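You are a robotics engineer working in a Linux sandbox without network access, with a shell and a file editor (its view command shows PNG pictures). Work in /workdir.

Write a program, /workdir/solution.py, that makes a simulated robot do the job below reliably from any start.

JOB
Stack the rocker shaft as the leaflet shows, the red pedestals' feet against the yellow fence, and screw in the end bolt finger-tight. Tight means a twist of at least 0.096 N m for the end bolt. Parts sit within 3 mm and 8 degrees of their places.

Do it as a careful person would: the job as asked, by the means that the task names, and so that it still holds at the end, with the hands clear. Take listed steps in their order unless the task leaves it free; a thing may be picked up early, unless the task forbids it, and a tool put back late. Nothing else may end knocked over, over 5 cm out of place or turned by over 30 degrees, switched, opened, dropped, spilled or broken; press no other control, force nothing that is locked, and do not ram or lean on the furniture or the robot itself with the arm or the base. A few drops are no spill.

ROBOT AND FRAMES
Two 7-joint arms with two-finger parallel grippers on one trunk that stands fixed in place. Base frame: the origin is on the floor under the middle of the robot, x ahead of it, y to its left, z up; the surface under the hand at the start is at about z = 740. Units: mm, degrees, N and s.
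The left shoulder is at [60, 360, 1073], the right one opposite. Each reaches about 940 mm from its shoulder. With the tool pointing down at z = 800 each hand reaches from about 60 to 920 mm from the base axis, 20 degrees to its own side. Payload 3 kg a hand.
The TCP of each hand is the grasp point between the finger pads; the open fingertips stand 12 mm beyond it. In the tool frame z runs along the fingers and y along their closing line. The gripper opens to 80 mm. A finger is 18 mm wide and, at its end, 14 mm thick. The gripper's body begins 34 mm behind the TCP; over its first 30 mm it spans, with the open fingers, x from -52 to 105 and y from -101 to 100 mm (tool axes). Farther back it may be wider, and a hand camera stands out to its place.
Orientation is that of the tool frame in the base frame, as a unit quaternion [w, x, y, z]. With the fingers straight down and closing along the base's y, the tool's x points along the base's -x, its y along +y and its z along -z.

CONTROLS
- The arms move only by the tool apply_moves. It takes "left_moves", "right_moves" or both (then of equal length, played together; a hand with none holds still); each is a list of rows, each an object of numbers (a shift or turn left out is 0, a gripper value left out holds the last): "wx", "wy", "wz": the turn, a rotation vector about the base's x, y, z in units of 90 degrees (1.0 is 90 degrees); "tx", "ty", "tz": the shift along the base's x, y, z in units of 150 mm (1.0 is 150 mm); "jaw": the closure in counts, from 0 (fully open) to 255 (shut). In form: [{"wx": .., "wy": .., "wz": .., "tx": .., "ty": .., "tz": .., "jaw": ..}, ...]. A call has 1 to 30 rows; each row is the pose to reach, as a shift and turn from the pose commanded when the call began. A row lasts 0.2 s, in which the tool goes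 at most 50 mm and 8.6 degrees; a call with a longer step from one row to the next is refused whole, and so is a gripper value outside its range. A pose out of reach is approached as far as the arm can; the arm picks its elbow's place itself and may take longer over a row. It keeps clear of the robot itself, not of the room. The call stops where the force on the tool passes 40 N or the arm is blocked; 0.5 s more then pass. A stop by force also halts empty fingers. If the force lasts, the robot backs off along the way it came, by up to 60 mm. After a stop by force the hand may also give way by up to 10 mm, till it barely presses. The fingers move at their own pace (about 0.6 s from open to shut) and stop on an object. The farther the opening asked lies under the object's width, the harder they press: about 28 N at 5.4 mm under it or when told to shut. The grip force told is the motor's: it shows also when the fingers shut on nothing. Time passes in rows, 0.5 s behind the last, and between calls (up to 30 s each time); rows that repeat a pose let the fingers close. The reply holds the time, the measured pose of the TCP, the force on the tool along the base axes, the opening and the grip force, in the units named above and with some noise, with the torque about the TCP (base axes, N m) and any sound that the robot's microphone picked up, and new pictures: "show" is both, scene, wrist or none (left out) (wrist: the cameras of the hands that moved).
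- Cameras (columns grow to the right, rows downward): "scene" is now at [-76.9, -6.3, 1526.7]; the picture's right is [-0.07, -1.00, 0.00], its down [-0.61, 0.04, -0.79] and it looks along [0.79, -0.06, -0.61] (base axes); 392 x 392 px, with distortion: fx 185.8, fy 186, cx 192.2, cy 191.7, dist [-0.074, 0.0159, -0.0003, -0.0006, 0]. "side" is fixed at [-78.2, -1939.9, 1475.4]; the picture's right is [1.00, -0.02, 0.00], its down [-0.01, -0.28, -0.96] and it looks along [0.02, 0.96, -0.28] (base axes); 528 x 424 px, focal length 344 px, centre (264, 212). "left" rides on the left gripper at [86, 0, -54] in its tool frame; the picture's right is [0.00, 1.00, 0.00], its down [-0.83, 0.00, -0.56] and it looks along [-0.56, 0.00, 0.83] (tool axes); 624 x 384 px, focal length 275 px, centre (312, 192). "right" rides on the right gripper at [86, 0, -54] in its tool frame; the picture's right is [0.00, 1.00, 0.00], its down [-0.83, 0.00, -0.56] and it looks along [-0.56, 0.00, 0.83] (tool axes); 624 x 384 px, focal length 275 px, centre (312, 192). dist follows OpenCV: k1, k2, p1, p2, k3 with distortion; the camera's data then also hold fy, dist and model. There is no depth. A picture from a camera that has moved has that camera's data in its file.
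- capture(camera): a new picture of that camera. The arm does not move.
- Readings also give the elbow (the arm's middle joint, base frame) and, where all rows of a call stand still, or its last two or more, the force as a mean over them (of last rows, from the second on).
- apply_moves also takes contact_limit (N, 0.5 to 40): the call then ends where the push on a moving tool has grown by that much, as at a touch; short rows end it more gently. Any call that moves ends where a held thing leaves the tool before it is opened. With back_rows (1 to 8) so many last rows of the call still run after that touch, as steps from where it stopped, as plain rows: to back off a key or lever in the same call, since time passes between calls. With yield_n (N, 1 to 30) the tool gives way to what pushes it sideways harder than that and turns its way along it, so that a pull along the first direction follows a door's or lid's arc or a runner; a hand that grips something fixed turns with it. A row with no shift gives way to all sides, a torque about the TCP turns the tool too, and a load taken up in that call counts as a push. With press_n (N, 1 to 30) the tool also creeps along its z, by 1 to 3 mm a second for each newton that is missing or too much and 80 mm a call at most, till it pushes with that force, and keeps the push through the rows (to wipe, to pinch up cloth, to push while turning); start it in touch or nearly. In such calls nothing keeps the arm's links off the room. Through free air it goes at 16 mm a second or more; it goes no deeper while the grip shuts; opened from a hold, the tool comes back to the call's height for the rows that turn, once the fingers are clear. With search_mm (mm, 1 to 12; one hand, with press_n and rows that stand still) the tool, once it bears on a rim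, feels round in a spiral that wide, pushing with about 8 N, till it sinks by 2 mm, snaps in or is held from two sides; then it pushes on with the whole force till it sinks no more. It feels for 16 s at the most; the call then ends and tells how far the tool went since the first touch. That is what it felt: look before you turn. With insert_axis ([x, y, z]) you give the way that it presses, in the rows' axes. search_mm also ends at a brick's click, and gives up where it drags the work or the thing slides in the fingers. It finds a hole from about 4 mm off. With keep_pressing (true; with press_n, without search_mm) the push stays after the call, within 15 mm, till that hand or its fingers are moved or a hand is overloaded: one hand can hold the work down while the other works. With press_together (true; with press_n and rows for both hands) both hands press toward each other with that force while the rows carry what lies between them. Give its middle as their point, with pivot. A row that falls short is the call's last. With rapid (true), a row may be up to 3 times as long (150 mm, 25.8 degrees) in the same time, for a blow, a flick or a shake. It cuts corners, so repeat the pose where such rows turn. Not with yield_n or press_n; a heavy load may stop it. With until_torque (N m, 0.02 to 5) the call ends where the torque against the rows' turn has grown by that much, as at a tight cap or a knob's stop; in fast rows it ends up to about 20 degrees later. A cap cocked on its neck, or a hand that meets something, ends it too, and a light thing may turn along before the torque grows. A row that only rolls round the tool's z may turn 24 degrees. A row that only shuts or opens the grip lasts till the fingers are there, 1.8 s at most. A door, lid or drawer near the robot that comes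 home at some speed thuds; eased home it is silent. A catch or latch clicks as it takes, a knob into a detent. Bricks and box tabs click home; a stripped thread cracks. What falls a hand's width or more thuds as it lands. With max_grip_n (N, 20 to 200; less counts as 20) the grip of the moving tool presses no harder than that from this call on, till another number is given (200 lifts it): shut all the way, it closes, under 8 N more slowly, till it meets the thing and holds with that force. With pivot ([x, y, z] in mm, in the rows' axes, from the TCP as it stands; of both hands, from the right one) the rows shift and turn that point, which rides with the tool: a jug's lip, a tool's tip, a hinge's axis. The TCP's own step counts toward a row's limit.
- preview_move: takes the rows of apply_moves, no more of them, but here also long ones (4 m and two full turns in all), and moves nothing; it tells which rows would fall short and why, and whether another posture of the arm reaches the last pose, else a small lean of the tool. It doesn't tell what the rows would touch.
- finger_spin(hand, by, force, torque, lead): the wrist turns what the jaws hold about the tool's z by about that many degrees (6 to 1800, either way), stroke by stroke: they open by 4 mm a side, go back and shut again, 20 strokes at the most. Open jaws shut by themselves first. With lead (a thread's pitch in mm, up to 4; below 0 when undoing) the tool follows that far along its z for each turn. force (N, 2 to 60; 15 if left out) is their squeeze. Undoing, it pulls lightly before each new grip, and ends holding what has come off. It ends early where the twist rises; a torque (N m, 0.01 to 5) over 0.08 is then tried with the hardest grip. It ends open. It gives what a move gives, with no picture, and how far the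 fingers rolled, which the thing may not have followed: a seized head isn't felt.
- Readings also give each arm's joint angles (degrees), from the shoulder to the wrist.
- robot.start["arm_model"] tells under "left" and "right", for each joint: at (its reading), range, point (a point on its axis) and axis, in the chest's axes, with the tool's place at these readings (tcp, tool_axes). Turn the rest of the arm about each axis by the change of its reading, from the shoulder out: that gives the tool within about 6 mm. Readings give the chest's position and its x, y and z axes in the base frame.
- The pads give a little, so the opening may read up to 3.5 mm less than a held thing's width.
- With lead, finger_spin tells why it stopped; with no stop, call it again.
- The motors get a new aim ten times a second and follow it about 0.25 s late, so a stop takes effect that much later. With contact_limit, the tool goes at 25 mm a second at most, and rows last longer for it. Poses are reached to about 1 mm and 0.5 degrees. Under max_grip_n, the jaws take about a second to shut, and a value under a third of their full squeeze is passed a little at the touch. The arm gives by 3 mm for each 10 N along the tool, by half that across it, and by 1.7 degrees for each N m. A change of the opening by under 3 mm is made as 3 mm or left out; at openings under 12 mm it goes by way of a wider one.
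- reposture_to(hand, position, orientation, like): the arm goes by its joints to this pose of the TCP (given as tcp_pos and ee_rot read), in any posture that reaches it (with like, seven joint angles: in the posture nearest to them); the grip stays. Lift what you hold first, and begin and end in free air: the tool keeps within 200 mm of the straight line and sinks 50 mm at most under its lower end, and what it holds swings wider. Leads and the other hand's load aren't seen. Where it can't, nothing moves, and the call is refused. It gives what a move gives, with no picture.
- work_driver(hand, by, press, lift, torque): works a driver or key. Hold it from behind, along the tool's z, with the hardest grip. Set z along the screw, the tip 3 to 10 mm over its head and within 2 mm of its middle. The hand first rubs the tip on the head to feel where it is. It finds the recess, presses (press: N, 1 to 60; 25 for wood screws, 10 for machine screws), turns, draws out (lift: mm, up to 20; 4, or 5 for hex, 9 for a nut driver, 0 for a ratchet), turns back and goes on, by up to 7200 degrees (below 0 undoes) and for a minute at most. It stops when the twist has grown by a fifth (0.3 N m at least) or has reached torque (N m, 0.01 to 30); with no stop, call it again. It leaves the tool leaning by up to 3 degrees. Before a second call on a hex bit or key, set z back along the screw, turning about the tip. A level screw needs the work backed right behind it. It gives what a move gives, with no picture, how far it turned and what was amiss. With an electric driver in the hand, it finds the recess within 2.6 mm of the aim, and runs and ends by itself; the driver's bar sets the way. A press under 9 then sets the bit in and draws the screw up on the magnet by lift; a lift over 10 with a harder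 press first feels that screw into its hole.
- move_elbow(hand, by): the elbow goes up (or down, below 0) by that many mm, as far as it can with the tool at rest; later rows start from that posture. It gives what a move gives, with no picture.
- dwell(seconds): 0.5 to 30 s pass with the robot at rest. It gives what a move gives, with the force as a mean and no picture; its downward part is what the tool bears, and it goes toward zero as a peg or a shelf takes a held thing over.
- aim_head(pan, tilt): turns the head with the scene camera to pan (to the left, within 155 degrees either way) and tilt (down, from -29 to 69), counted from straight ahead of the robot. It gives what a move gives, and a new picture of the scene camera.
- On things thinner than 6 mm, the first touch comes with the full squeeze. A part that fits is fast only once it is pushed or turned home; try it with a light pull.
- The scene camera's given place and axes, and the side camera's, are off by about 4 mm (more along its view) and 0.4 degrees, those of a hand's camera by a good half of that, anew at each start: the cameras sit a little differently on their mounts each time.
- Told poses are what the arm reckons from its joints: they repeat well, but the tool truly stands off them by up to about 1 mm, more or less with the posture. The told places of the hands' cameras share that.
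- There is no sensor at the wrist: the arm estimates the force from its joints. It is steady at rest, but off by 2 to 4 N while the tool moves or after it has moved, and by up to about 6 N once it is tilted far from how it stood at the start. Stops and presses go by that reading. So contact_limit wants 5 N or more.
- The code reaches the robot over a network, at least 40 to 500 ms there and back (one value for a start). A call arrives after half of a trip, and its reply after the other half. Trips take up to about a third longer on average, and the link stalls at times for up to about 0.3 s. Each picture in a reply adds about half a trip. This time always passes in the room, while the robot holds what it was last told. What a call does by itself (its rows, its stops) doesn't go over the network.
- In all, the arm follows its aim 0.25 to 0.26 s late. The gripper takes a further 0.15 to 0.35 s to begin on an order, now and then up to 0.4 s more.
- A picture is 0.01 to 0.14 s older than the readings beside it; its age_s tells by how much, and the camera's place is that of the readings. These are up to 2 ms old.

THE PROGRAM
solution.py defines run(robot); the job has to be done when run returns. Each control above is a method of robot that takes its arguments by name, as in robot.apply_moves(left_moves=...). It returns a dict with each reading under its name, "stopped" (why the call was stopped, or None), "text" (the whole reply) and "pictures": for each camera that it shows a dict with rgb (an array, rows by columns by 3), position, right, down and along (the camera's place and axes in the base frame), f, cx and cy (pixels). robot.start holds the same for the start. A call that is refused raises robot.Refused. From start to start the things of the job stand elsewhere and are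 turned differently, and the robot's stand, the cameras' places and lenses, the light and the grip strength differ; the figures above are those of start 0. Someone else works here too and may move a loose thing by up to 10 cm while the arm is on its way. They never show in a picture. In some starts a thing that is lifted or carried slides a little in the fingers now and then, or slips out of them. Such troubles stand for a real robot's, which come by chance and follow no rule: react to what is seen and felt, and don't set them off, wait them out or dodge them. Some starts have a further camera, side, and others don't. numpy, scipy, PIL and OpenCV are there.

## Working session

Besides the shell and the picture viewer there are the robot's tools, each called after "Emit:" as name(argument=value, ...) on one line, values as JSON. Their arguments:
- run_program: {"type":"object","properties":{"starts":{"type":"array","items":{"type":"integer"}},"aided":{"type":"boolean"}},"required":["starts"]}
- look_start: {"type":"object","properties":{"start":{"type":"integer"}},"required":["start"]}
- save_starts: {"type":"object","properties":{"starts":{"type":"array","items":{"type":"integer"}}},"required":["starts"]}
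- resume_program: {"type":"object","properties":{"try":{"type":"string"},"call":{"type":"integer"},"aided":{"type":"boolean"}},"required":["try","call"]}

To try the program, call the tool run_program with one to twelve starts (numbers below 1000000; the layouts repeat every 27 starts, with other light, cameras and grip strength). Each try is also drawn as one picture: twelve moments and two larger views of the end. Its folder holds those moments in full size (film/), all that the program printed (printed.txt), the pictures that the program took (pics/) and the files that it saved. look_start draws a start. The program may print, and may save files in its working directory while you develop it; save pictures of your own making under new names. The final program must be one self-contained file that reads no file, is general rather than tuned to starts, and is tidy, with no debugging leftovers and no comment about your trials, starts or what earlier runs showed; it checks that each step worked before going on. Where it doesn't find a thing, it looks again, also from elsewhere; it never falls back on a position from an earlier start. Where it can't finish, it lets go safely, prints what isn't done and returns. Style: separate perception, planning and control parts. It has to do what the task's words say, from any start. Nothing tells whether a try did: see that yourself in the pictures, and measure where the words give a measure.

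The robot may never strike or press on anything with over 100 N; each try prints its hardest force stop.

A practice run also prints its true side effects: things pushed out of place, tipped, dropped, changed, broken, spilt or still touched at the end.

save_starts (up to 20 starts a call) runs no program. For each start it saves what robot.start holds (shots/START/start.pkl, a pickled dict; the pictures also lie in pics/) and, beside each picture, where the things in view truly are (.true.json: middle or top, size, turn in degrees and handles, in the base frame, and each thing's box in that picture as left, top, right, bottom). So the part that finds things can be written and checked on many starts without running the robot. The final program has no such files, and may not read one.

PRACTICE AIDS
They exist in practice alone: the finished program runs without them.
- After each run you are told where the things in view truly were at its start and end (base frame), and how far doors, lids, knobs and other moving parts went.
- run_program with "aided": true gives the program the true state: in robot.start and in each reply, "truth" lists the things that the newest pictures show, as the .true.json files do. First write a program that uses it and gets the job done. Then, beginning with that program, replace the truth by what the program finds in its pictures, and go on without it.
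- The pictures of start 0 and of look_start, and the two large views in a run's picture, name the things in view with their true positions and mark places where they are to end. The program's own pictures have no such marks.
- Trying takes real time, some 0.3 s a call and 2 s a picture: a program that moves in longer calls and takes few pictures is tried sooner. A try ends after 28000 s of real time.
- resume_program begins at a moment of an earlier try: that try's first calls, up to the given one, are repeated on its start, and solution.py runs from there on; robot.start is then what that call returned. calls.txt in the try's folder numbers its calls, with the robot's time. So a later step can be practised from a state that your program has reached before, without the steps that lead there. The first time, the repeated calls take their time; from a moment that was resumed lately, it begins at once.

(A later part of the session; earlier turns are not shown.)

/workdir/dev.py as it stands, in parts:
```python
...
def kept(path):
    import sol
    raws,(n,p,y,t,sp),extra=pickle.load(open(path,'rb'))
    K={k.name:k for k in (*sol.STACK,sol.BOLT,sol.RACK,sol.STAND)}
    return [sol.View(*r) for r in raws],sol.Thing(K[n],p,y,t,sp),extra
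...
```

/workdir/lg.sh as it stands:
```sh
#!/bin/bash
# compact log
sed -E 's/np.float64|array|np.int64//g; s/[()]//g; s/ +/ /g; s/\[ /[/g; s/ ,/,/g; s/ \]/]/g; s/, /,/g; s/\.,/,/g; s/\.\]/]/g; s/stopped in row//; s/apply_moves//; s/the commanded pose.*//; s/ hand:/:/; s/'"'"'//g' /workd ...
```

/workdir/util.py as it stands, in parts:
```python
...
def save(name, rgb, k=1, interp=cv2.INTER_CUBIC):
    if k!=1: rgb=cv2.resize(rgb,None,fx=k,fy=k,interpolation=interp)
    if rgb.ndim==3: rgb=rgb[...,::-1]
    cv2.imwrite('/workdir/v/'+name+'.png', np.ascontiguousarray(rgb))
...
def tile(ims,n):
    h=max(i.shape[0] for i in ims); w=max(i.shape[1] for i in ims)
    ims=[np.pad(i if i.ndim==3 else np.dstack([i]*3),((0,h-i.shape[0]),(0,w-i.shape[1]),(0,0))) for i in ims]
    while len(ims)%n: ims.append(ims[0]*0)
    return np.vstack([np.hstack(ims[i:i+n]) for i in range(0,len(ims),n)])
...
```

Emit:
run_program(starts=[21,24,26,15], aided=true)

```text
start 21: the program ran to its end; ended at 958 s after 353 calls; force stops 0; side effects: none; picture: runs/034_start21/film.png
truly, at the start (base frame, mm): exhaust rocker middle [614.0, 132.0, 747.0], turned 87.0 degrees; rocker pedestal middle [702.0, -201.0, 749.0], turned -27.0 degrees; intake rocker middle [530.0, -70.0, 747.0], turned -2.0 degrees; spacer spring middle [855.0, -81.0, 750.0], turned 34.0 degrees; intake rocker middle [680.0, 117.0, 747.0], turned -90.0 degrees; rocker pedestal middle [702.0, -344.0, 749.0], turned -113.0 degrees; exhaust rocker middle [654.0, -7.0, 747.0], turned -82.0 degrees; copper ring middle [521.0, -146.0, 766.0], turned -56.0 degrees; oil feed banjo middle [799.0, -487.0, 745.0], turned 84.0 degrees; copper ring middle [546.0, -189.0, 766.0], turned -65.0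 degrees; exhaust rocker middle [774.0, 34.0, 747.0], turned -62.0 degrees; rocker pedestal middle [772.0, -252.0, 749.0], turned -93.0 degrees; intake rocker middle [740.0, 125.0, 747.0], turned -113.0 degrees; spacer spring middle [841.0, -298.0, 750.0], turned 84.0 degrees; intake rocker middle [795.0, -102.0, 747.0], turned 78.0 degrees; rocker pedestal middle [813.0, -350.0, 749.0], turned -71.0 degrees
truly, at the end (base frame, mm): exhaust rocker middle [709.0, -105.0, 781.0], turned -88.0 degrees; rocker pedestal middle [702.0, -201.0, 749.0], turned -27.0 degrees; intake rocker middle [709.0, -105.0, 813.0], turned -89.0 degrees; spacer spring middle [855.0, -81.0, 750.0], turned 34.0 degrees; intake rocker middle [706.0, -103.0, 847.0], turned -123.0 degrees; rocker pedestal middle [718.0, -100.0, 863.0], turned -93.0 degrees; exhaust rocker middle [654.0, -7.0, 747.0], turned -82.0 degrees; copper ring middle [521.0, -146.0, 766.0], turned -56.0 degrees; oil feed banjo middle [799.0, -487.0, 745.0], turned 84.0 degrees; copper ring middle [546.0, -189.0, 766.0], turned -65.0 degrees; exhaust rocker middle [712.0, -105.0, 879.0], turned -49.0 degrees; rocker pedestal middle [718.0, -100.0, 797.0], turned -92.0 degrees; intake rocker middle [740.0, 125.0, 747.0], turned -113.0 degrees; spacer spring middle [710.0, -99.0, 830.0], turned 17.0 degrees; intake rocker middle [795.0, -250.0, 747.0], turned 78.0 degrees; rocker pedestal middle [813.0, -350.0, 749.0], turned -71.0 degrees
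Stopped because test over. Not done: fit the copper ring, fit the brass banjo, fit the copper ring, fit the black rocker, fit the red pedestal, fit the silver rocker, fit the blue spring, fit the silver rocker, fit the red pedestal, fit the black rocker, fit the black washer, fit the end bolt, straighten a silver rocker, straighten a black rocker.

start 24: the program ran to its end; ended at 444 s after 94 calls; force stops 0; side effects: none; picture: runs/034_start24/film.png
truly, at the start (base frame, mm): exhaust rocker middle [633.0, 186.0, 747.0], turned -3.0 degrees; rocker pedestal middle [751.0, -201.0, 749.0], turned 102.0 degrees; intake rocker middle [584.0, 41.0, 747.0], turned 16.0 degrees; spacer spring middle [852.0, -56.0, 750.0], turned 128.0 degrees; intake rocker middle [700.0, 162.0, 747.0], turned -92.0 degrees; rocker pedestal middle [746.0, -317.0, 749.0], turned -72.0 degrees; exhaust rocker middle [678.0, 47.0, 747.0], turned -73.0 degrees; copper ring middle [655.0, -175.0, 766.0], turned -86.0 degrees; oil feed banjo middle [632.0, -77.0, 745.0], turned 28.0 degrees; copper ring middle [655.0, -225.0, 766.0], turned -95.0 degrees; exhaust rocker middle [783.0, 61.0, 747.0], turned -59.0 degrees; rocker pedestal middle [838.0, -181.0, 749.0], turned -5.0 degrees; intake rocker middle [773.0, 216.0, 747.0], turned -106.0 degrees; spacer spring middle [553.0, -90.0, 750.0], turned 87.0 degrees; intake rocker middle [862.0, 83.0, 747.0], turned 99.0 degrees; rocker pedestal middle [863.0, -280.0, 749.0], turned -24.0 degrees
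truly, at the end (base frame, mm): exhaust rocker middle [633.0, 186.0, 747.0], turned -3.0 degrees; rocker pedestal middle [501.0, -255.0, 749.0], turned 90.0 degrees; intake rocker middle [584.0, 41.0, 747.0], turned 16.0 degrees; spacer spring middle [790.0, -220.0, 750.0], turned 130.0 degrees; intake rocker middle [700.0, 162.0, 747.0], turned -92.0 degrees; rocker pedestal middle [746.0, -317.0, 749.0], turned -72.0 degrees; exhaust rocker middle [678.0, 47.0, 747.0], turned -73.0 degrees; copper ring middle [655.0, -175.0, 766.0], turned -86.0 degrees; oil feed banjo middle [632.0, -77.0, 745.0], turned 28.0 degrees; copper ring middle [655.0, -225.0, 766.0], turned -95.0 degrees; exhaust rocker middle [783.0, 61.0, 747.0], turned -59.0 degrees; rocker pedestal middle [511.0, -157.0, 749.0], turned 0.0 degrees; intake rocker middle [773.0, 216.0, 747.0], turned -106.0 degrees; spacer spring middle [553.0, -90.0, 750.0], turned 87.0 degrees; intake rocker middle [862.0, 83.0, 747.0], turned 99.0 degrees; rocker pedestal middle [863.0, -280.0, 749.0], turned -24.0 degrees
Stopped because test over. Not done: fit the black rocker, fit the red pedestal, fit the silver rocker, fit the blue spring, fit the silver rocker, fit the red pedestal, fit the black rocker, fit the copper ring, fit the brass banjo, fit the copper ring, fit the black rocker, fit the red pedestal, fit the silver rocker, fit the blue spring, fit the silver rocker, fit the red pedestal, fit the black rocker, fit the black washer, fit the end bolt.

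start 26: the program ran to its end; ended at 131 s after 40 calls; force stops 0; side effects: none; picture: runs/034_start26/film.png
truly, at the start (base frame, mm): exhaust rocker middle [543.0, 58.0, 747.0], turned 152.0 degrees; rocker pedestal middle [706.0, -192.0, 749.0], turned 156.0 degrees; intake rocker middle [560.0, -63.0, 747.0], turned 94.0 degrees; spacer spring middle [487.0, -104.0, 750.0], turned 151.0 degrees; intake rocker middle [667.0, 149.0, 747.0], turned -80.0 degrees; rocker pedestal middle [727.0, -302.0, 749.0], turned 73.0 degrees; exhaust rocker middle [674.0, 10.0, 747.0], turned 98.0 degrees; copper ring middle [605.0, -225.0, 766.0], turned -86.0 degrees; oil feed banjo middle [582.0, -470.0, 745.0], turned -47.0 degrees; copper ring middle [605.0, -275.0, 766.0], turned -95.0 degrees; exhaust rocker middle [608.0, -65.0, 747.0], turned -94.0 degrees; rocker pedestal middle [783.0, -210.0, 749.0], turned 25.0 degrees; intake rocker middle [764.0, 109.0, 747.0], turned -57.0 degrees; spacer spring middle [814.0, -127.0, 750.0], turned 81.0 degrees; intake rocker middle [798.0, -1.0, 747.0], turned 104.0 degrees; rocker pedestal middle [731.0, -371.0, 749.0], turned 164.0 degrees
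truly, at the end (base frame, mm): exhaust rocker middle [543.0, 58.0, 747.0], turned 152.0 degrees; rocker pedestal middle [706.0, -192.0, 749.0], turned 156.0 degrees; intake rocker middle [560.0, -63.0, 747.0], turned 94.0 degrees; spacer spring middle [487.0, -104.0, 750.0], turned 151.0 degrees; intake rocker middle [667.0, 149.0, 747.0], turned -80.0 degrees; rocker pedestal middle [727.0, -302.0, 749.0], turned 73.0 degrees; exhaust rocker middle [674.0, 10.0, 747.0], turned 98.0 degrees; copper ring middle [605.0, -225.0, 766.0], turned -86.0 degrees; oil feed banjo middle [582.0, -470.0, 745.0], turned -47.0 degrees; copper ring middle [605.0, -275.0, 766.0], turned -95.0 degrees; exhaust rocker middle [608.0, -65.0, 747.0], turned -94.0 degrees; rocker pedestal middle [783.0, -210.0, 749.0], turned 25.0 degrees; intake rocker middle [764.0, 109.0, 747.0], turned -57.0 degrees; spacer spring middle [841.0, -213.0, 750.0], turned 80.0 degrees; intake rocker middle [798.0, -1.0, 747.0], turned 104.0 degrees; rocker pedestal middle [731.0, -371.0, 749.0], turned 164.0 degrees
Stopped because test over. Not done: fit the black rocker, fit the red pedestal, fit the silver rocker, fit the blue spring, fit the silver rocker, fit the red pedestal, fit the black rocker, fit the copper ring, fit the brass banjo, fit the copper ring, fit the black rocker, fit the red pedestal, fit the silver rocker, fit the blue spring, fit the silver rocker, fit the red pedestal, fit the black rocker, fit the black washer, fit the end bolt.

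start 15: the program ran to its end; ended at 158 s after 51 calls; force stops 0; side effects: none; picture: runs/034_start15/film.png
truly, at the start (base frame, mm): exhaust rocker middle [491.0, 141.0, 747.0], turned -54.0 degrees; rocker pedestal middle [709.0, -100.0, 749.0], turned -159.0 degrees; intake rocker middle [540.0, 37.0, 747.0], turned -11.0 degrees; spacer spring middle [562.0, -43.0, 750.0], turned -122.0 degrees; intake rocker middle [593.0, 189.0, 747.0], turned -49.0 degrees; rocker pedestal middle [724.0, -287.0, 749.0], turned 25.0 degrees; exhaust rocker middle [618.0, 94.0, 747.0], turned -73.0 degrees; copper ring middle [591.0, -122.0, 766.0], turned -84.0 degrees; oil feed banjo middle [499.0, -218.0, 745.0], turned 115.0 degrees; copper ring middle [593.0, -172.0, 766.0], turned -93.0 degrees; exhaust rocker middle [733.0, 90.0, 747.0], turned -69.0 degrees; rocker pedestal middle [837.0, -136.0, 749.0], turned -16.0 degrees; intake rocker middle [760.0, 183.0, 747.0], turned 80.0 degrees; spacer spring middle [846.0, -27.0, 750.0], turned -93.0 degrees; intake rocker middle [829.0, 87.0, 747.0], turned 52.0 degrees; rocker pedestal middle [836.0, -222.0, 749.0], turned -97.0 degrees
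truly, at the end (base frame, mm): exhaust rocker middle [491.0, 141.0, 747.0], turned -54.0 degrees; rocker pedestal middle [709.0, -100.0, 749.0], turned -159.0 degrees; intake rocker middle [540.0, 37.0, 747.0], turned -11.0 degrees; spacer spring middle [562.0, -43.0, 750.0], turned -122.0 degrees; intake rocker middle [593.0, 189.0, 747.0], turned -49.0 degrees; rocker pedestal middle [724.0, -287.0, 749.0], turned 25.0 degrees; exhaust rocker middle [618.0, 94.0, 747.0], turned -73.0 degrees; copper ring middle [591.0, -122.0, 766.0], turned -84.0 degrees; oil feed banjo middle [499.0, -218.0, 745.0], turned 115.0 degrees; copper ring middle [593.0, -172.0, 766.0], turned -93.0 degrees; exhaust rocker middle [733.0, 90.0, 747.0], turned -69.0 degrees; rocker pedestal middle [465.0, -127.0, 749.0], turned 0.0 degrees; intake rocker middle [760.0, 183.0, 747.0], turned 80.0 degrees; spacer spring middle [800.0, -160.0, 750.0], turned -60.0 degrees; intake rocker middle [829.0, 87.0, 747.0], turned 52.0 degrees; rocker pedestal middle [836.0, -222.0, 749.0], turned -97.0 degrees
Stopped because test over. Not done: fit the black rocker, fit the red pedestal, fit the silver rocker, fit the blue spring, fit the silver rocker, fit the red pedestal, fit the black rocker, fit the copper ring, fit the brass banjo, fit the copper ring, fit the black rocker, fit the red pedestal, fit the silver rocker, fit the blue spring, fit the silver rocker, fit the red pedestal, fit the black rocker, fit the black washer, fit the end bolt.
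```

```bash
cd /workdir; ./lg.sh 034_start24 | cut -c1-220 | head -50; echo; ./lg.sh 034_start21 | grep -E "PRINT|ACTION|SURVEY|stop|shaft#|hand#" | cut -c1-200 | head -70
```

```text
[15 56] SURVEY#1 True 20 [760. -50.3 740] 0.0 {left: [759.9,-50.3,1020.4],right: [760.1,-50.3,1021.6]} [end bolt,[698.5,-375,740],0.0]
[15 56] ACTION 0 black rocker carry,right,red pedestal,[836.5,-180.4,755.4,-4.5,10,0],room 3,open 56,[510,-165,740],0.0 73s
[21 110] table#2 red pedestal 1 s0.84 [837.1,-188.8,740],84,0.0 moved [0.1 0.2 0] err [-0.1,0.7,0],-0.7,0
[22 114] table#3 red pedestal 2 s0.83 [837.1,-188.8,740],85,0.0 moved [-0. -0. 0] err [-0.2,0.7,0],-0.3,0
[32 136] table#4 red pedestal 1 s0.84 [510.4,-165.1,740],89,0.0 moved [0.4 -0.1 0] err [-0.6,0.4,0],-0.7,0
[37 149] ACTION 0 black rocker drag,right,blue spring,[863,-28.3,812,168,-0,-58.6],room -4,open 80,[820.8,-202.7,740],0.0 2s
[39 162] table#5 blue spring 1 s0.61 [852.4,-55.9,740],1,0.0 moved [0.4 0.1 0] err [0.4,0.1,0],143.3,0
[39 162] PRINT Trouble: the blue spring needs another approach.
[44 187] ACTION 0 black rocker carry,right,red pedestal,[750.7,-201.3,755.5,102,0,0],room 30,open 56,[510,-255,740],0.0 57s
[46 223] table#6 red pedestal 1 s0.84 [759.6,-199,740],-168,0.0 moved [0.6 0.5 0] err [0.3,0.2,0],-0.0,0
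[47 226] table#7 red pedestal 2 s0.83 [759.6,-199.3,740],-168,0.0 moved [-0. -0.2 0] err [0.3,-0,0],0.4,0
[54 244] stop  5 [501.2 -255.4 755.9] [-0.4 0.2 2] 43.0  8 right: the force on the tool changed by as much as was asked; the commanded 
[57 248] table#8 red pedestal 1 s0.84 [509.8,-255.3,740],-180,0.0 moved [-0.2 -0.3 0] err [0.3,-0.3,0],-0.4,0
[59 255] ACTION 0 black rocker drag,right,blue spring,[805.5,-52.3,778.8,-87.3,-59.5,-7.6],room 30,open 80,[826.4,-203.6,740],0.0 3s
[62 271] table#9 blue spring 1 s0.67 [851.8,-56.4,740],3,0.0 moved [-0.6 -0.6 -0] err [-0.2,-0.4,0],145.0,0
[62 271] PRINT Trouble: the blue spring needs another approach.
[65 285] ACTION 0 black rocker drag,right,blue spring,[847.9,-26.9,811.7,12,15.2,58.1],room -2,open 80,[859.1,-90.6,740],0.0 53s
[68 332] table#10 blue spring 1 s0.00 None moved None err None
[69 336] table#11 blue spring 2 s0.00 None moved None err None
[71 343] stop  5 [848.2 -26.4 812] [-2. -1.4 0.6] 79.4  19 right: the force on the tool changed by as much as was asked; the commanded
[74 348] table#12 blue spring 1 s0.64 [859.6,-87.7,740],3,0.0 moved [0.5 3. 0] err [-0.4,0.3,0],145.3,0
[80 376] ACTION 0 black rocker drag,right,blue spring,[881.3,-57,808.3,152,-1.1,-49.6],room 7,open 80,[789.2,-220.1,740],0.0 57s
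[82 412] table#13 blue spring 1 s0.65 [859.7,-87.6,740],5,0.0 moved [0.1 0.1 0] err [-0.3,0.4,0],146.9,0
[83 414] table#14 blue spring 2 s0.62 [859.9,-87.7,740],3,0.0 moved [0.1 -0.1 -0] err [-0.1,0.3,0],144.5,0
[85 420] stop  5 [882.1 -57. 808] [-1.5 -1.8 -1.8] 79.8  18 right: the force on the tool changed by as much as was asked; the commanded
[89 431] table#15 blue spring 1 s0.53 [790.9,-219.5,740],13,0.0 moved [1.4 0.6 -0] err [0.9,0.5,0],152.6,0
[94 443] PRINT Stopped because test over. Not done: fit the black rocker,fit the red pedestal,fit the silver rocker,fit the blue spring,fit the silver rocker,fit the red pedestal,fit the black rocker,fit the copper ring,
[94 443] cpu 276.589729 rss 337

[15 56] SURVEY#1 True 20 [709.6 -100. 740] 0.0 {left: [709.9,-100,1020.2],right: [709.3,-99.9,1021]} [end bolt,[581,-290,754],0.0]
[15 56] ACTION 0 black rocker drag,right,blue spring,[847.6,-49.8,810.9,196,-20.5,-55.7],room 12,open 80,[864.6,-114.6,740],0.0 72s
[21 97] PRINT Trouble: the blue spring needs another approach.
[23 103] ACTION 0 black rocker carry,right,red pedestal,[771,-250.9,755.5,87,0,0],room 26,open 56,[435,-195,740],0.0 113s
[33 161] stop  5 [443.5 -194.5 755] [1.4 -0.4 2.4] 42.6  8 right: the force on the tool changed by as much as was asked; the commanded 
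[41 176] ACTION 0 black rocker drag,right,silver rocker,[822.5,-101.5,792.3,120.5,29,-32.7],room 10,open 80,[791.5,-256,740],0.0 13s
[49 209] stop  5 [822.9 -101.3 793.2] [0.8 -2.2 3] 79.5  17 right: the force on the tool changed by as much as was asked; the commanded
[58 231] ACTION 0 black rocker stack,right,black rocker,[607.8,132.2,753.5,-3,0,0],room 30,open 80,None 12s
[70 278] hand#11 s0.46 black rocker [-0.1,-0,-0.9],0.1,-5.2 w 67.8 true tilt 38
[80 304] shaft#12 black rocker s0.44 [1.4,0.3,0.6],4.2 true [0.5,0.1,1],4.0,0
[80 304] shaft#13 black rocker s0.44 [1.4,0.3,0.6],4.2 true [0.5,0.1,1],4.0,0
[85 314] ACTION 1 red pedestal stack,right,red pedestal,[452.3,-194.3,758,180.2,0,0],room 30,open 51,None 1s
[96 339] hand#16 s0.61 red pedestal [-0.4,0,-0.3],0.1,0.1 w 37.2 true tilt 34
[106 364] shaft#17 red pedestal s0.60 [-0.2,0.1,2.6],-1.3 true [0.2,0.1,0],-1.0,2
[106 364] shaft#18 black rocker s0.35 [1.3,0.3,1],4.1 true [0.5,0.1,1],4.0,0
[111 374] ACTION 2 silver rocker stack,left,silver rocker,[529.6,-65.8,755.1,-91.5,-15,0],room 30,open 80,None 1s
[124 409] hand#21 s0.24 silver rocker [0.2,-0,-0],-0.0,-0.9 w 67.5 true tilt 19
[130 422] stop  20 [699.9 -94.9 962.9] [-25.8 29.9 -0.9] 45.1  4 left: the force on the tool changed by as much as was asked; the commanded p
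[135 436] shaft#22 silver rocker s0.40 [-1.1,0.1,2.5],43.5 true [0.3,0.2,1.8],43.0,0
[135 436] shaft#23 black rocker s0.00 None true [0.5,0.1,1],4.0,0
[135 436] shaft#24 silver rocker s0.40 [-1.1,0.1,2.5],43.5 true [0.3,0.2,1.8],43.0,0
[143 454] stop  7 [687.2 -105.8 784.4] [-1.3 -0.4 -1.8] 33.6  16 left: the force on the tool changed by as much as was asked; the commanded 
[144 455] shaft#25 black rocker s0.00 None true [1.7,-0,1],2.0,0
[144 455] shaft#26 silver rocker s0.44 [-0.7,-0.1,2],41.8 true [0.4,0.3,1.8],41.0,0
[152 472] stop  7 [678.2 -105.6 812.2] [-2.2 3.8 -1] 33.9  15 left: the force on the tool changed by as much as was asked; the commanded 
[153 473] shaft#27 black rocker s0.30 [-1.7,0.4,1.1],6.4 true [1.7,-0,1],2.0,0
[153 473] shaft#28 silver rocker s0.40 [0.1,-0.3,1.6],45.2 true [0.2,0.2,1.8],44.0,0
[161 491] stop  7 [687.2 -105.6 784.5] [-1.8 2.4 -1.5] 33.6  16 left: the force on the tool changed by as much as was asked; the commanded 
[162 492] shaft#29 black rocker s0.00 None true [1.7,-0,1],2.0,0
[162 492] shaft#30 silver rocker s0.43 [0,-0.2,1.7],45.0 true [0.2,0.2,1.8],44.0,0
[167 505] stop  7 [677.6 -106.7 815.7] [-1.9 2.4 -3] 33.9  14 left: the force on the tool changed by as much as was asked; the commanded 
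[168 507] shaft#31 black rocker s0.30 [1.7,0.4,-0.3],2.0 true [1.7,-0,1],2.0,0
[168 507] shaft#32 silver rocker s0.41 [-0.1,-0.5,1.8],47.7 true [-0.1,0.1,1.8],47.0,0
[173 516] ACTION 3 blue spring stack,right,blue spring,[838.2,-297.8,755.1,195,-15,0],room 30,open 34,None 3s
[186 551] hand#35 s0.20 blue spring [-0.1,0,-0.1],-0.8,2.3 w 20.2 true tilt 19
[196 575] shaft#36 blue spring s0.47 [1.4,0.2,-1.6],5.7 true [0.7,-0.1,1],151.0,0
[196 575] shaft#37 silver rocker s0.35 [0,-0.3,3],47.1 true [-0.1,0.1,1.8],47.0,0
[204 593] stop  7 [677.2 -106.9 814.6] [-0.2 -0.6 -0.8] 34.2  14 right: the force on the tool changed by as much as was asked; the commanded
[205 595] shaft#38 black rocker s0.32 [1.8,0.5,0.8],2.0 true [1.7,-0,1],2.0,0
[205 595] shaft#39 silver rocker s0.40 [0,-0.1,2.5],47.7 true [-0.1,0.1,1.8],47.0,0
[208 602] stop  7 [678.1 -105.8 814.4] [-1. 0.1 1.5] 34.2  15 right: the force on the tool changed by as much as was asked; the commanded
[209 604] shaft#40 black rocker s0.31 [1.7,0.7,1.2],1.4 true [1.7,-0,1],2.0,0
[209 604] shaft#41 silver rocker s0.40 [-0.1,-0.1,2.7],48.1 true [-0.1,0.1,1.8],47.0,0
[212 610] stop  7 [677.6 -106.2 815] [-1.1 1.5 0.7] 34.2  14 right: the force on the tool changed by as much as was asked; the commanded
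[213 612] shaft#42 black rocker s0.35 [1.3,0.5,1.3],1.7 true [1.7,-0,1],2.0,0
[213 612] shaft#43 silver rocker s0.42 [-0.3,-0.3,2.5],48.1 true [-0.1,0.1,1.8],47.0,0
[216 619] stop  7 [679.3 -104.2 814.2] [-0.1 -0.3 1.8] 34.2  15 right: the force on the tool changed by as much as was asked; the commanded
[217 621] shaft#44 black rocker s0.33 [1.7,0.7,0.8],2.1 true [1.7,-0,1],2.0,0
[217 621] shaft#45 silver rocker s0.43 [0,-0,2.6],45.8 true [0.2,0.2,1.8],44.0,0
[221 640] ACTION 4 silver rocker stack,left,silver rocker,[682.2,116.4,755.1,-181.5,-15,0],room 30,open 80,None 0s
[234 672] hand#48 s0.19 silver rocker [0.1,0,0],-0.3,0.2 w 67.8 true tilt 19
[244 696] shaft#49 silver rocker s0.45 [-1.1,-0.1,2.8],3.5 true [-0,0.1,1.8],3.0,0
[244 696] shaft#50 silver rocker s0.00 None true [0.2,0.2,1.8],44.0,0
[244 696] shaft#51 silver rocker s0.45 [-1.1,-0.1,2.8],3.5 true [-0,0.1,1.8],3.0,0
[252 713] stop  7 [677.8 -106.8 813.9] [-1.7 2.9 -1.7] 33.9  14 left: the force on the tool changed by as much as was asked; the commanded 
[253 715] shaft#52 black rocker s0.00 None true [1.7,-0,1],2.0,0
[253 715] shaft#53 silver rocker s0.33 [0.6,-0.3,1],47.5 true [-0,0.1,1.8],46.0,0
[253 715] shaft#54 silver rocker s0.45 [-0.5,-0.3,1.6],5.0 true [-0.2,0.2,1.8],5.0,0
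[256 721] stop  7 [676.4 -107.6 815.2] [-0.3 2.6 -3.6] 33.9  13 left: the force on the tool changed by as much as was asked; the commanded 
[257 723] shaft#55 black rocker s0.00 None true [1.7,-0,1],2.0,0
[257 723] shaft#56 silver rocker s0.32 [0.9,-0.2,0.6],47.6 true [-0,0.1,1.8],46.0,0
[257 723] shaft#57 silver rocker s0.46 [-1.7,-0.2,2.4],5.9 true [-0.2,0.2,1.8],5.0,0
[260 730] stop  7 [677.6 -107.1 814.4] [-0.7 1.4 -2.5] 33.9  14 left: the force on the tool changed by as much as was asked; the commanded 
[261 732] shaft#58 black rocker s0.00 None true [1.7,-0,1],2.0,0
[261 732] shaft#59 silver rocker s0.33 [0.9,-0.2,0.6],47.5 true [-0,0.1,1.8],46.0,0
[261 732] shaft#60 silver rocker s0.45 [-1.7,-0.1,2.3],5.3 true [-0.2,0.2,1.8],5.0,0
[264 738] stop  7 [677.6 -106.8 814.6] [-2.4 0.6 -4] 33.9  14 left: the force on the tool changed by as much as was asked; the commanded 
[265 740] shaft#61 black rocker s0.00 None true [1.7,-0,1],2.0,0
[265 740] shaft#62 silver rocker s0.34 [0.6,0,0.8],47.0 true [-0,0.1,1.8],46.0,0
[265 740] shaft#63 silver rocker s0.45 [-1.2,-0,1.8],4.3 true [-0.1,0.2,1.8],4.0,0
```

```bash
cd /workdir; ./lg.sh 034_start21 | head -5 | cut -c1-200;  ./lg.sh 034_start21 | grep -E "PRINT|ACTION|SURVEY|stop|shaft#|hand#" | cut -c1-160 | tail -n +71 | head -75; export OMP_NUM_THREADS=1; python - <<'E'
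import sys; sys.path.insert(0,'/workdir')
from dev import *
import glob
fs=sorted(glob.glob('runs/034_start21/*_shaft.pkl')); ims=[]
for k in (22,28,39,54):
    V,t,_=kept(f'runs/034_start21/{k:03d}_shaft.pkl'); ims.append((255*(V[0].rgb/255)**.7).astype(np.uint8))
V,t,_=kept(fs[-1]); ims.append((255*(V[0].rgb/255)**.7).astype(np.uint8))
V,t,_=kept(fs[-20]); ims.append((255*(V[0].rgb/255)**.7).astype(np.uint8))
save('a',tile(ims,3))
E
```

```text
[15 56] SURVEY#1 True 20 [709.6 -100. 740] 0.0 {left: [709.9,-100,1020.2],right: [709.3,-99.9,1021]} [end bolt,[581,-290,754],0.0]
[15 56] ACTION 0 black rocker drag,right,blue spring,[847.6,-49.8,810.9,196,-20.5,-55.7],room 12,open 80,[864.6,-114.6,740],0.0 72s
[21 97] table#2 blue spring 1 s0.65 [854.4,-79.3,740],-10,0.0 moved [-0.6 1.7 -0] err [-0.6,1.7,-0],-133.9,0
[21 97] PRINT Trouble: the blue spring needs another approach.
[23 103] ACTION 0 black rocker carry,right,red pedestal,[771,-250.9,755.5,87,0,0],room 26,open 56,[435,-195,740],0.0 113s
[270 750] ACTION 5 red pedestal stack,right,red pedestal,[710.1,-346.9,758,157.5,0,0],room 30,open 51,None 0s
[283 782] hand#66 s0.61 red pedestal [-0.1,0,-0.1],-0.0,-0.3 w 37.2 true tilt 35
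[293 807] shaft#67 red pedestal s0.61 [1.1,-0.1,1.6],-0.5 true [0.2,0.1,1],-1.0,1
[293 807] shaft#68 silver rocker s0.40 [-0.4,0.1,3.4],4.6 true [-0.1,0.2,1.8],4.0,0
[301 824] stop  7 [678.5 -104.9 813.6] [-0.4 1.4 1.6] 34.2  15 right: the force on the tool changed by as much as was asked; the commanded
[302 826] shaft#69 black rocker s0.33 [1.4,0.8,1.2],2.1 true [1.7,-0,1],2.0,0
[302 826] shaft#70 silver rocker s0.38 [0,0.1,2.4],48.0 true [-0.1,0.1,1.8],47.0,0
[302 826] shaft#71 silver rocker s0.38 [-1.8,0.4,3.2],5.1 true [-0.1,0.2,1.8],4.0,0
[305 833] stop  7 [680. -103.1 813.8] [-0.7 -0.1 0.1] 34.2  16 right: the force on the tool changed by as much as was asked; the commanded
[306 835] shaft#72 black rocker s0.29 [1.3,0.6,1.2],2.1 true [1.7,-0,1],2.0,0
[306 835] shaft#73 silver rocker s0.39 [-0.6,0,2.9],39.6 true [0.6,0.3,1.8],39.0,0
[306 835] shaft#74 silver rocker s0.36 [-1,0.4,2.6],-3.1 true [0.5,-0.1,1.8],-3.0,0
[309 842] stop  7 [680.7 -106.4 814.9] [2.1 -1.4 0.9] 34.2  15 right: the force on the tool changed by as much as was asked; the commanded
[310 844] shaft#75 black rocker s0.35 [0.7,0.4,1.6],2.4 true [1.7,-0,1],2.0,0
[310 844] shaft#76 silver rocker s0.39 [-0.3,-0.2,2.5],12.2 true [0.3,0.4,1.8],11.0,0
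[310 844] shaft#77 silver rocker s0.35 [-1.4,-0.1,3],-23.5 true [0.1,-0.3,1.8],-24.0,0
[314 853] shaft#78 black rocker s0.33 [1.3,0.6,0.9],2.4 true [1.7,-0,1],2.0,0
[314 853] shaft#79 silver rocker s0.44 [-1,0.3,3.2],2.0 true [1.2,0.1,1.8],1.0,0
[314 853] shaft#80 silver rocker s0.34 [-0.6,0.3,2.5],-33.1 true [0.6,0,1.8],-33.0,0
[318 872] ACTION 6 black rocker stack,right,black rocker,[776.3,36.6,755.1,207,-15,0],room 5,open 80,None 1s
[330 912] hand#83 s0.41 black rocker [-0.1,0,-0.1],0.3,-0.6 w 67.8 true tilt 19
[334 922] stop  None [695.1 -92.9 1005.1] [-10.2 6.5 2.2] 37.5  9 right: the held thing left the tool; 
[342 939] shaft#84 black rocker s0.44 [1.5,-0.3,0.5],42.3 true [1,0.1,1],41.0,0
[342 939] shaft#85 silver rocker s0.00 None true [0.6,0,1.8],-33.0,0
[342 939] shaft#86 black rocker s0.44 [1.5,-0.3,0.5],42.3 true [1,0.1,1],41.0,0
[353 958] PRINT Stopped because test over. Not done: fit the copper ring,fit the brass banjo,fit the copper ring,fit the black rocker,fit the red pedestal,fit t
```

View /workdir/v/a.png

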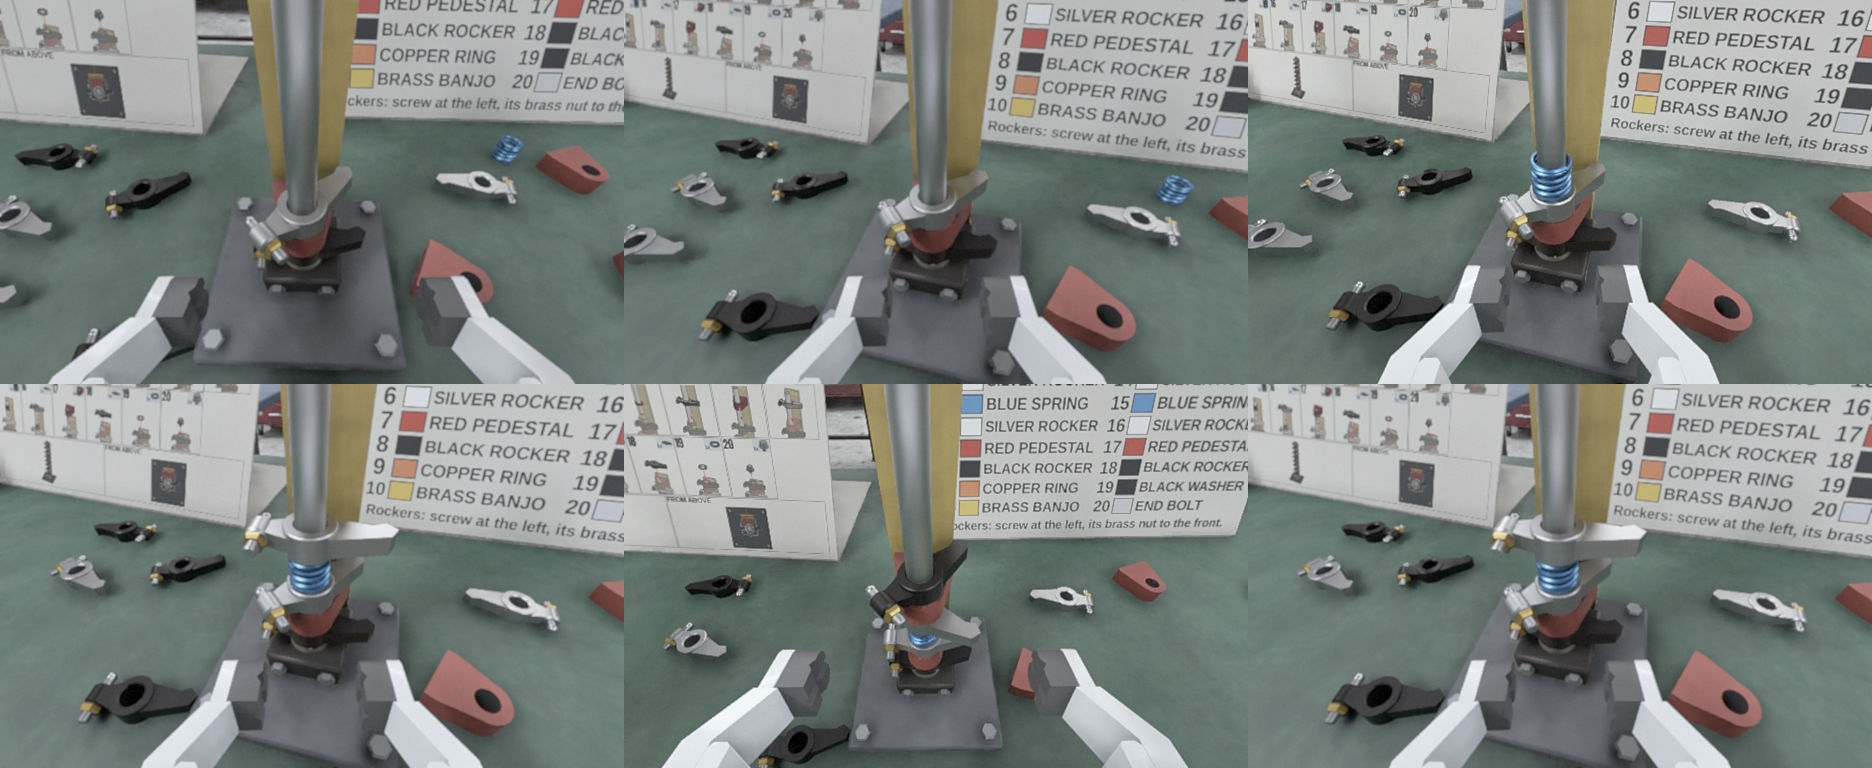

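```bash
cd /workdir && ls && wc -l src/*.py && cat build.sh
```

```text
__pycache__
ba.py
build.sh
c1.py
c1x.py
dbg.py
dev.py
e1.py
e10.py
e11.py
e12.py
e13.py
e2.py
e3.py
e4.py
e5.py
e6.py
e7.py
e8.py
e9.py
ed.py
fingfit.py
kin.py
lg.sh
mk.sh
o1.txt
o2.txt
o24.txt
p1.py
p2.py
p3.py
p4.py
pics
rp.py
runs
shots
sol.py
sol_032.py
solution.py
src
src_bak030
src_bak032
start0
t1.py
t10.py
t11.py
t12.py
t13.py
t14.py
t15.py
t16.py
t17.py
t18.py
t19.py
t2.py
t20.py
t21.py
t22.py
t23.py
t24.py
t25.py
t26.py
t27.py
t28.py
t29.py
t3.py
t30.py
t31.py
t32.py
t33.py
t34.py
t35.py
t36.py
t37.py
t38.py
t39.py
t4.py
t40.py
t41.py
t42.py
t43.py
t44.py
t45.py
t46.py
t47.py
t48.py
t5.py
t6.py
t7.py
t8.py
t9.py
util.py
v
x1.py
x2.py
x_24.py
x_bolt.py
x_first.py
x_spr.py
xh.py
xlib.py
ylib.py
   119 src/a_base.py
   152 src/b_parts.py
   211 src/c_view.py
    86 src/d_fit.py
   277 src/e_find.py
    65 src/e_look.py
   160 src/f_reach.py
   528 src/g_plan.py
    96 src/h_arm.py
   477 src/i_task.py
  2171 total
#!/bin/bash
cd /workdir; cat src/*.py "$@" > solution.py; cat src/*.py > sol.py
```

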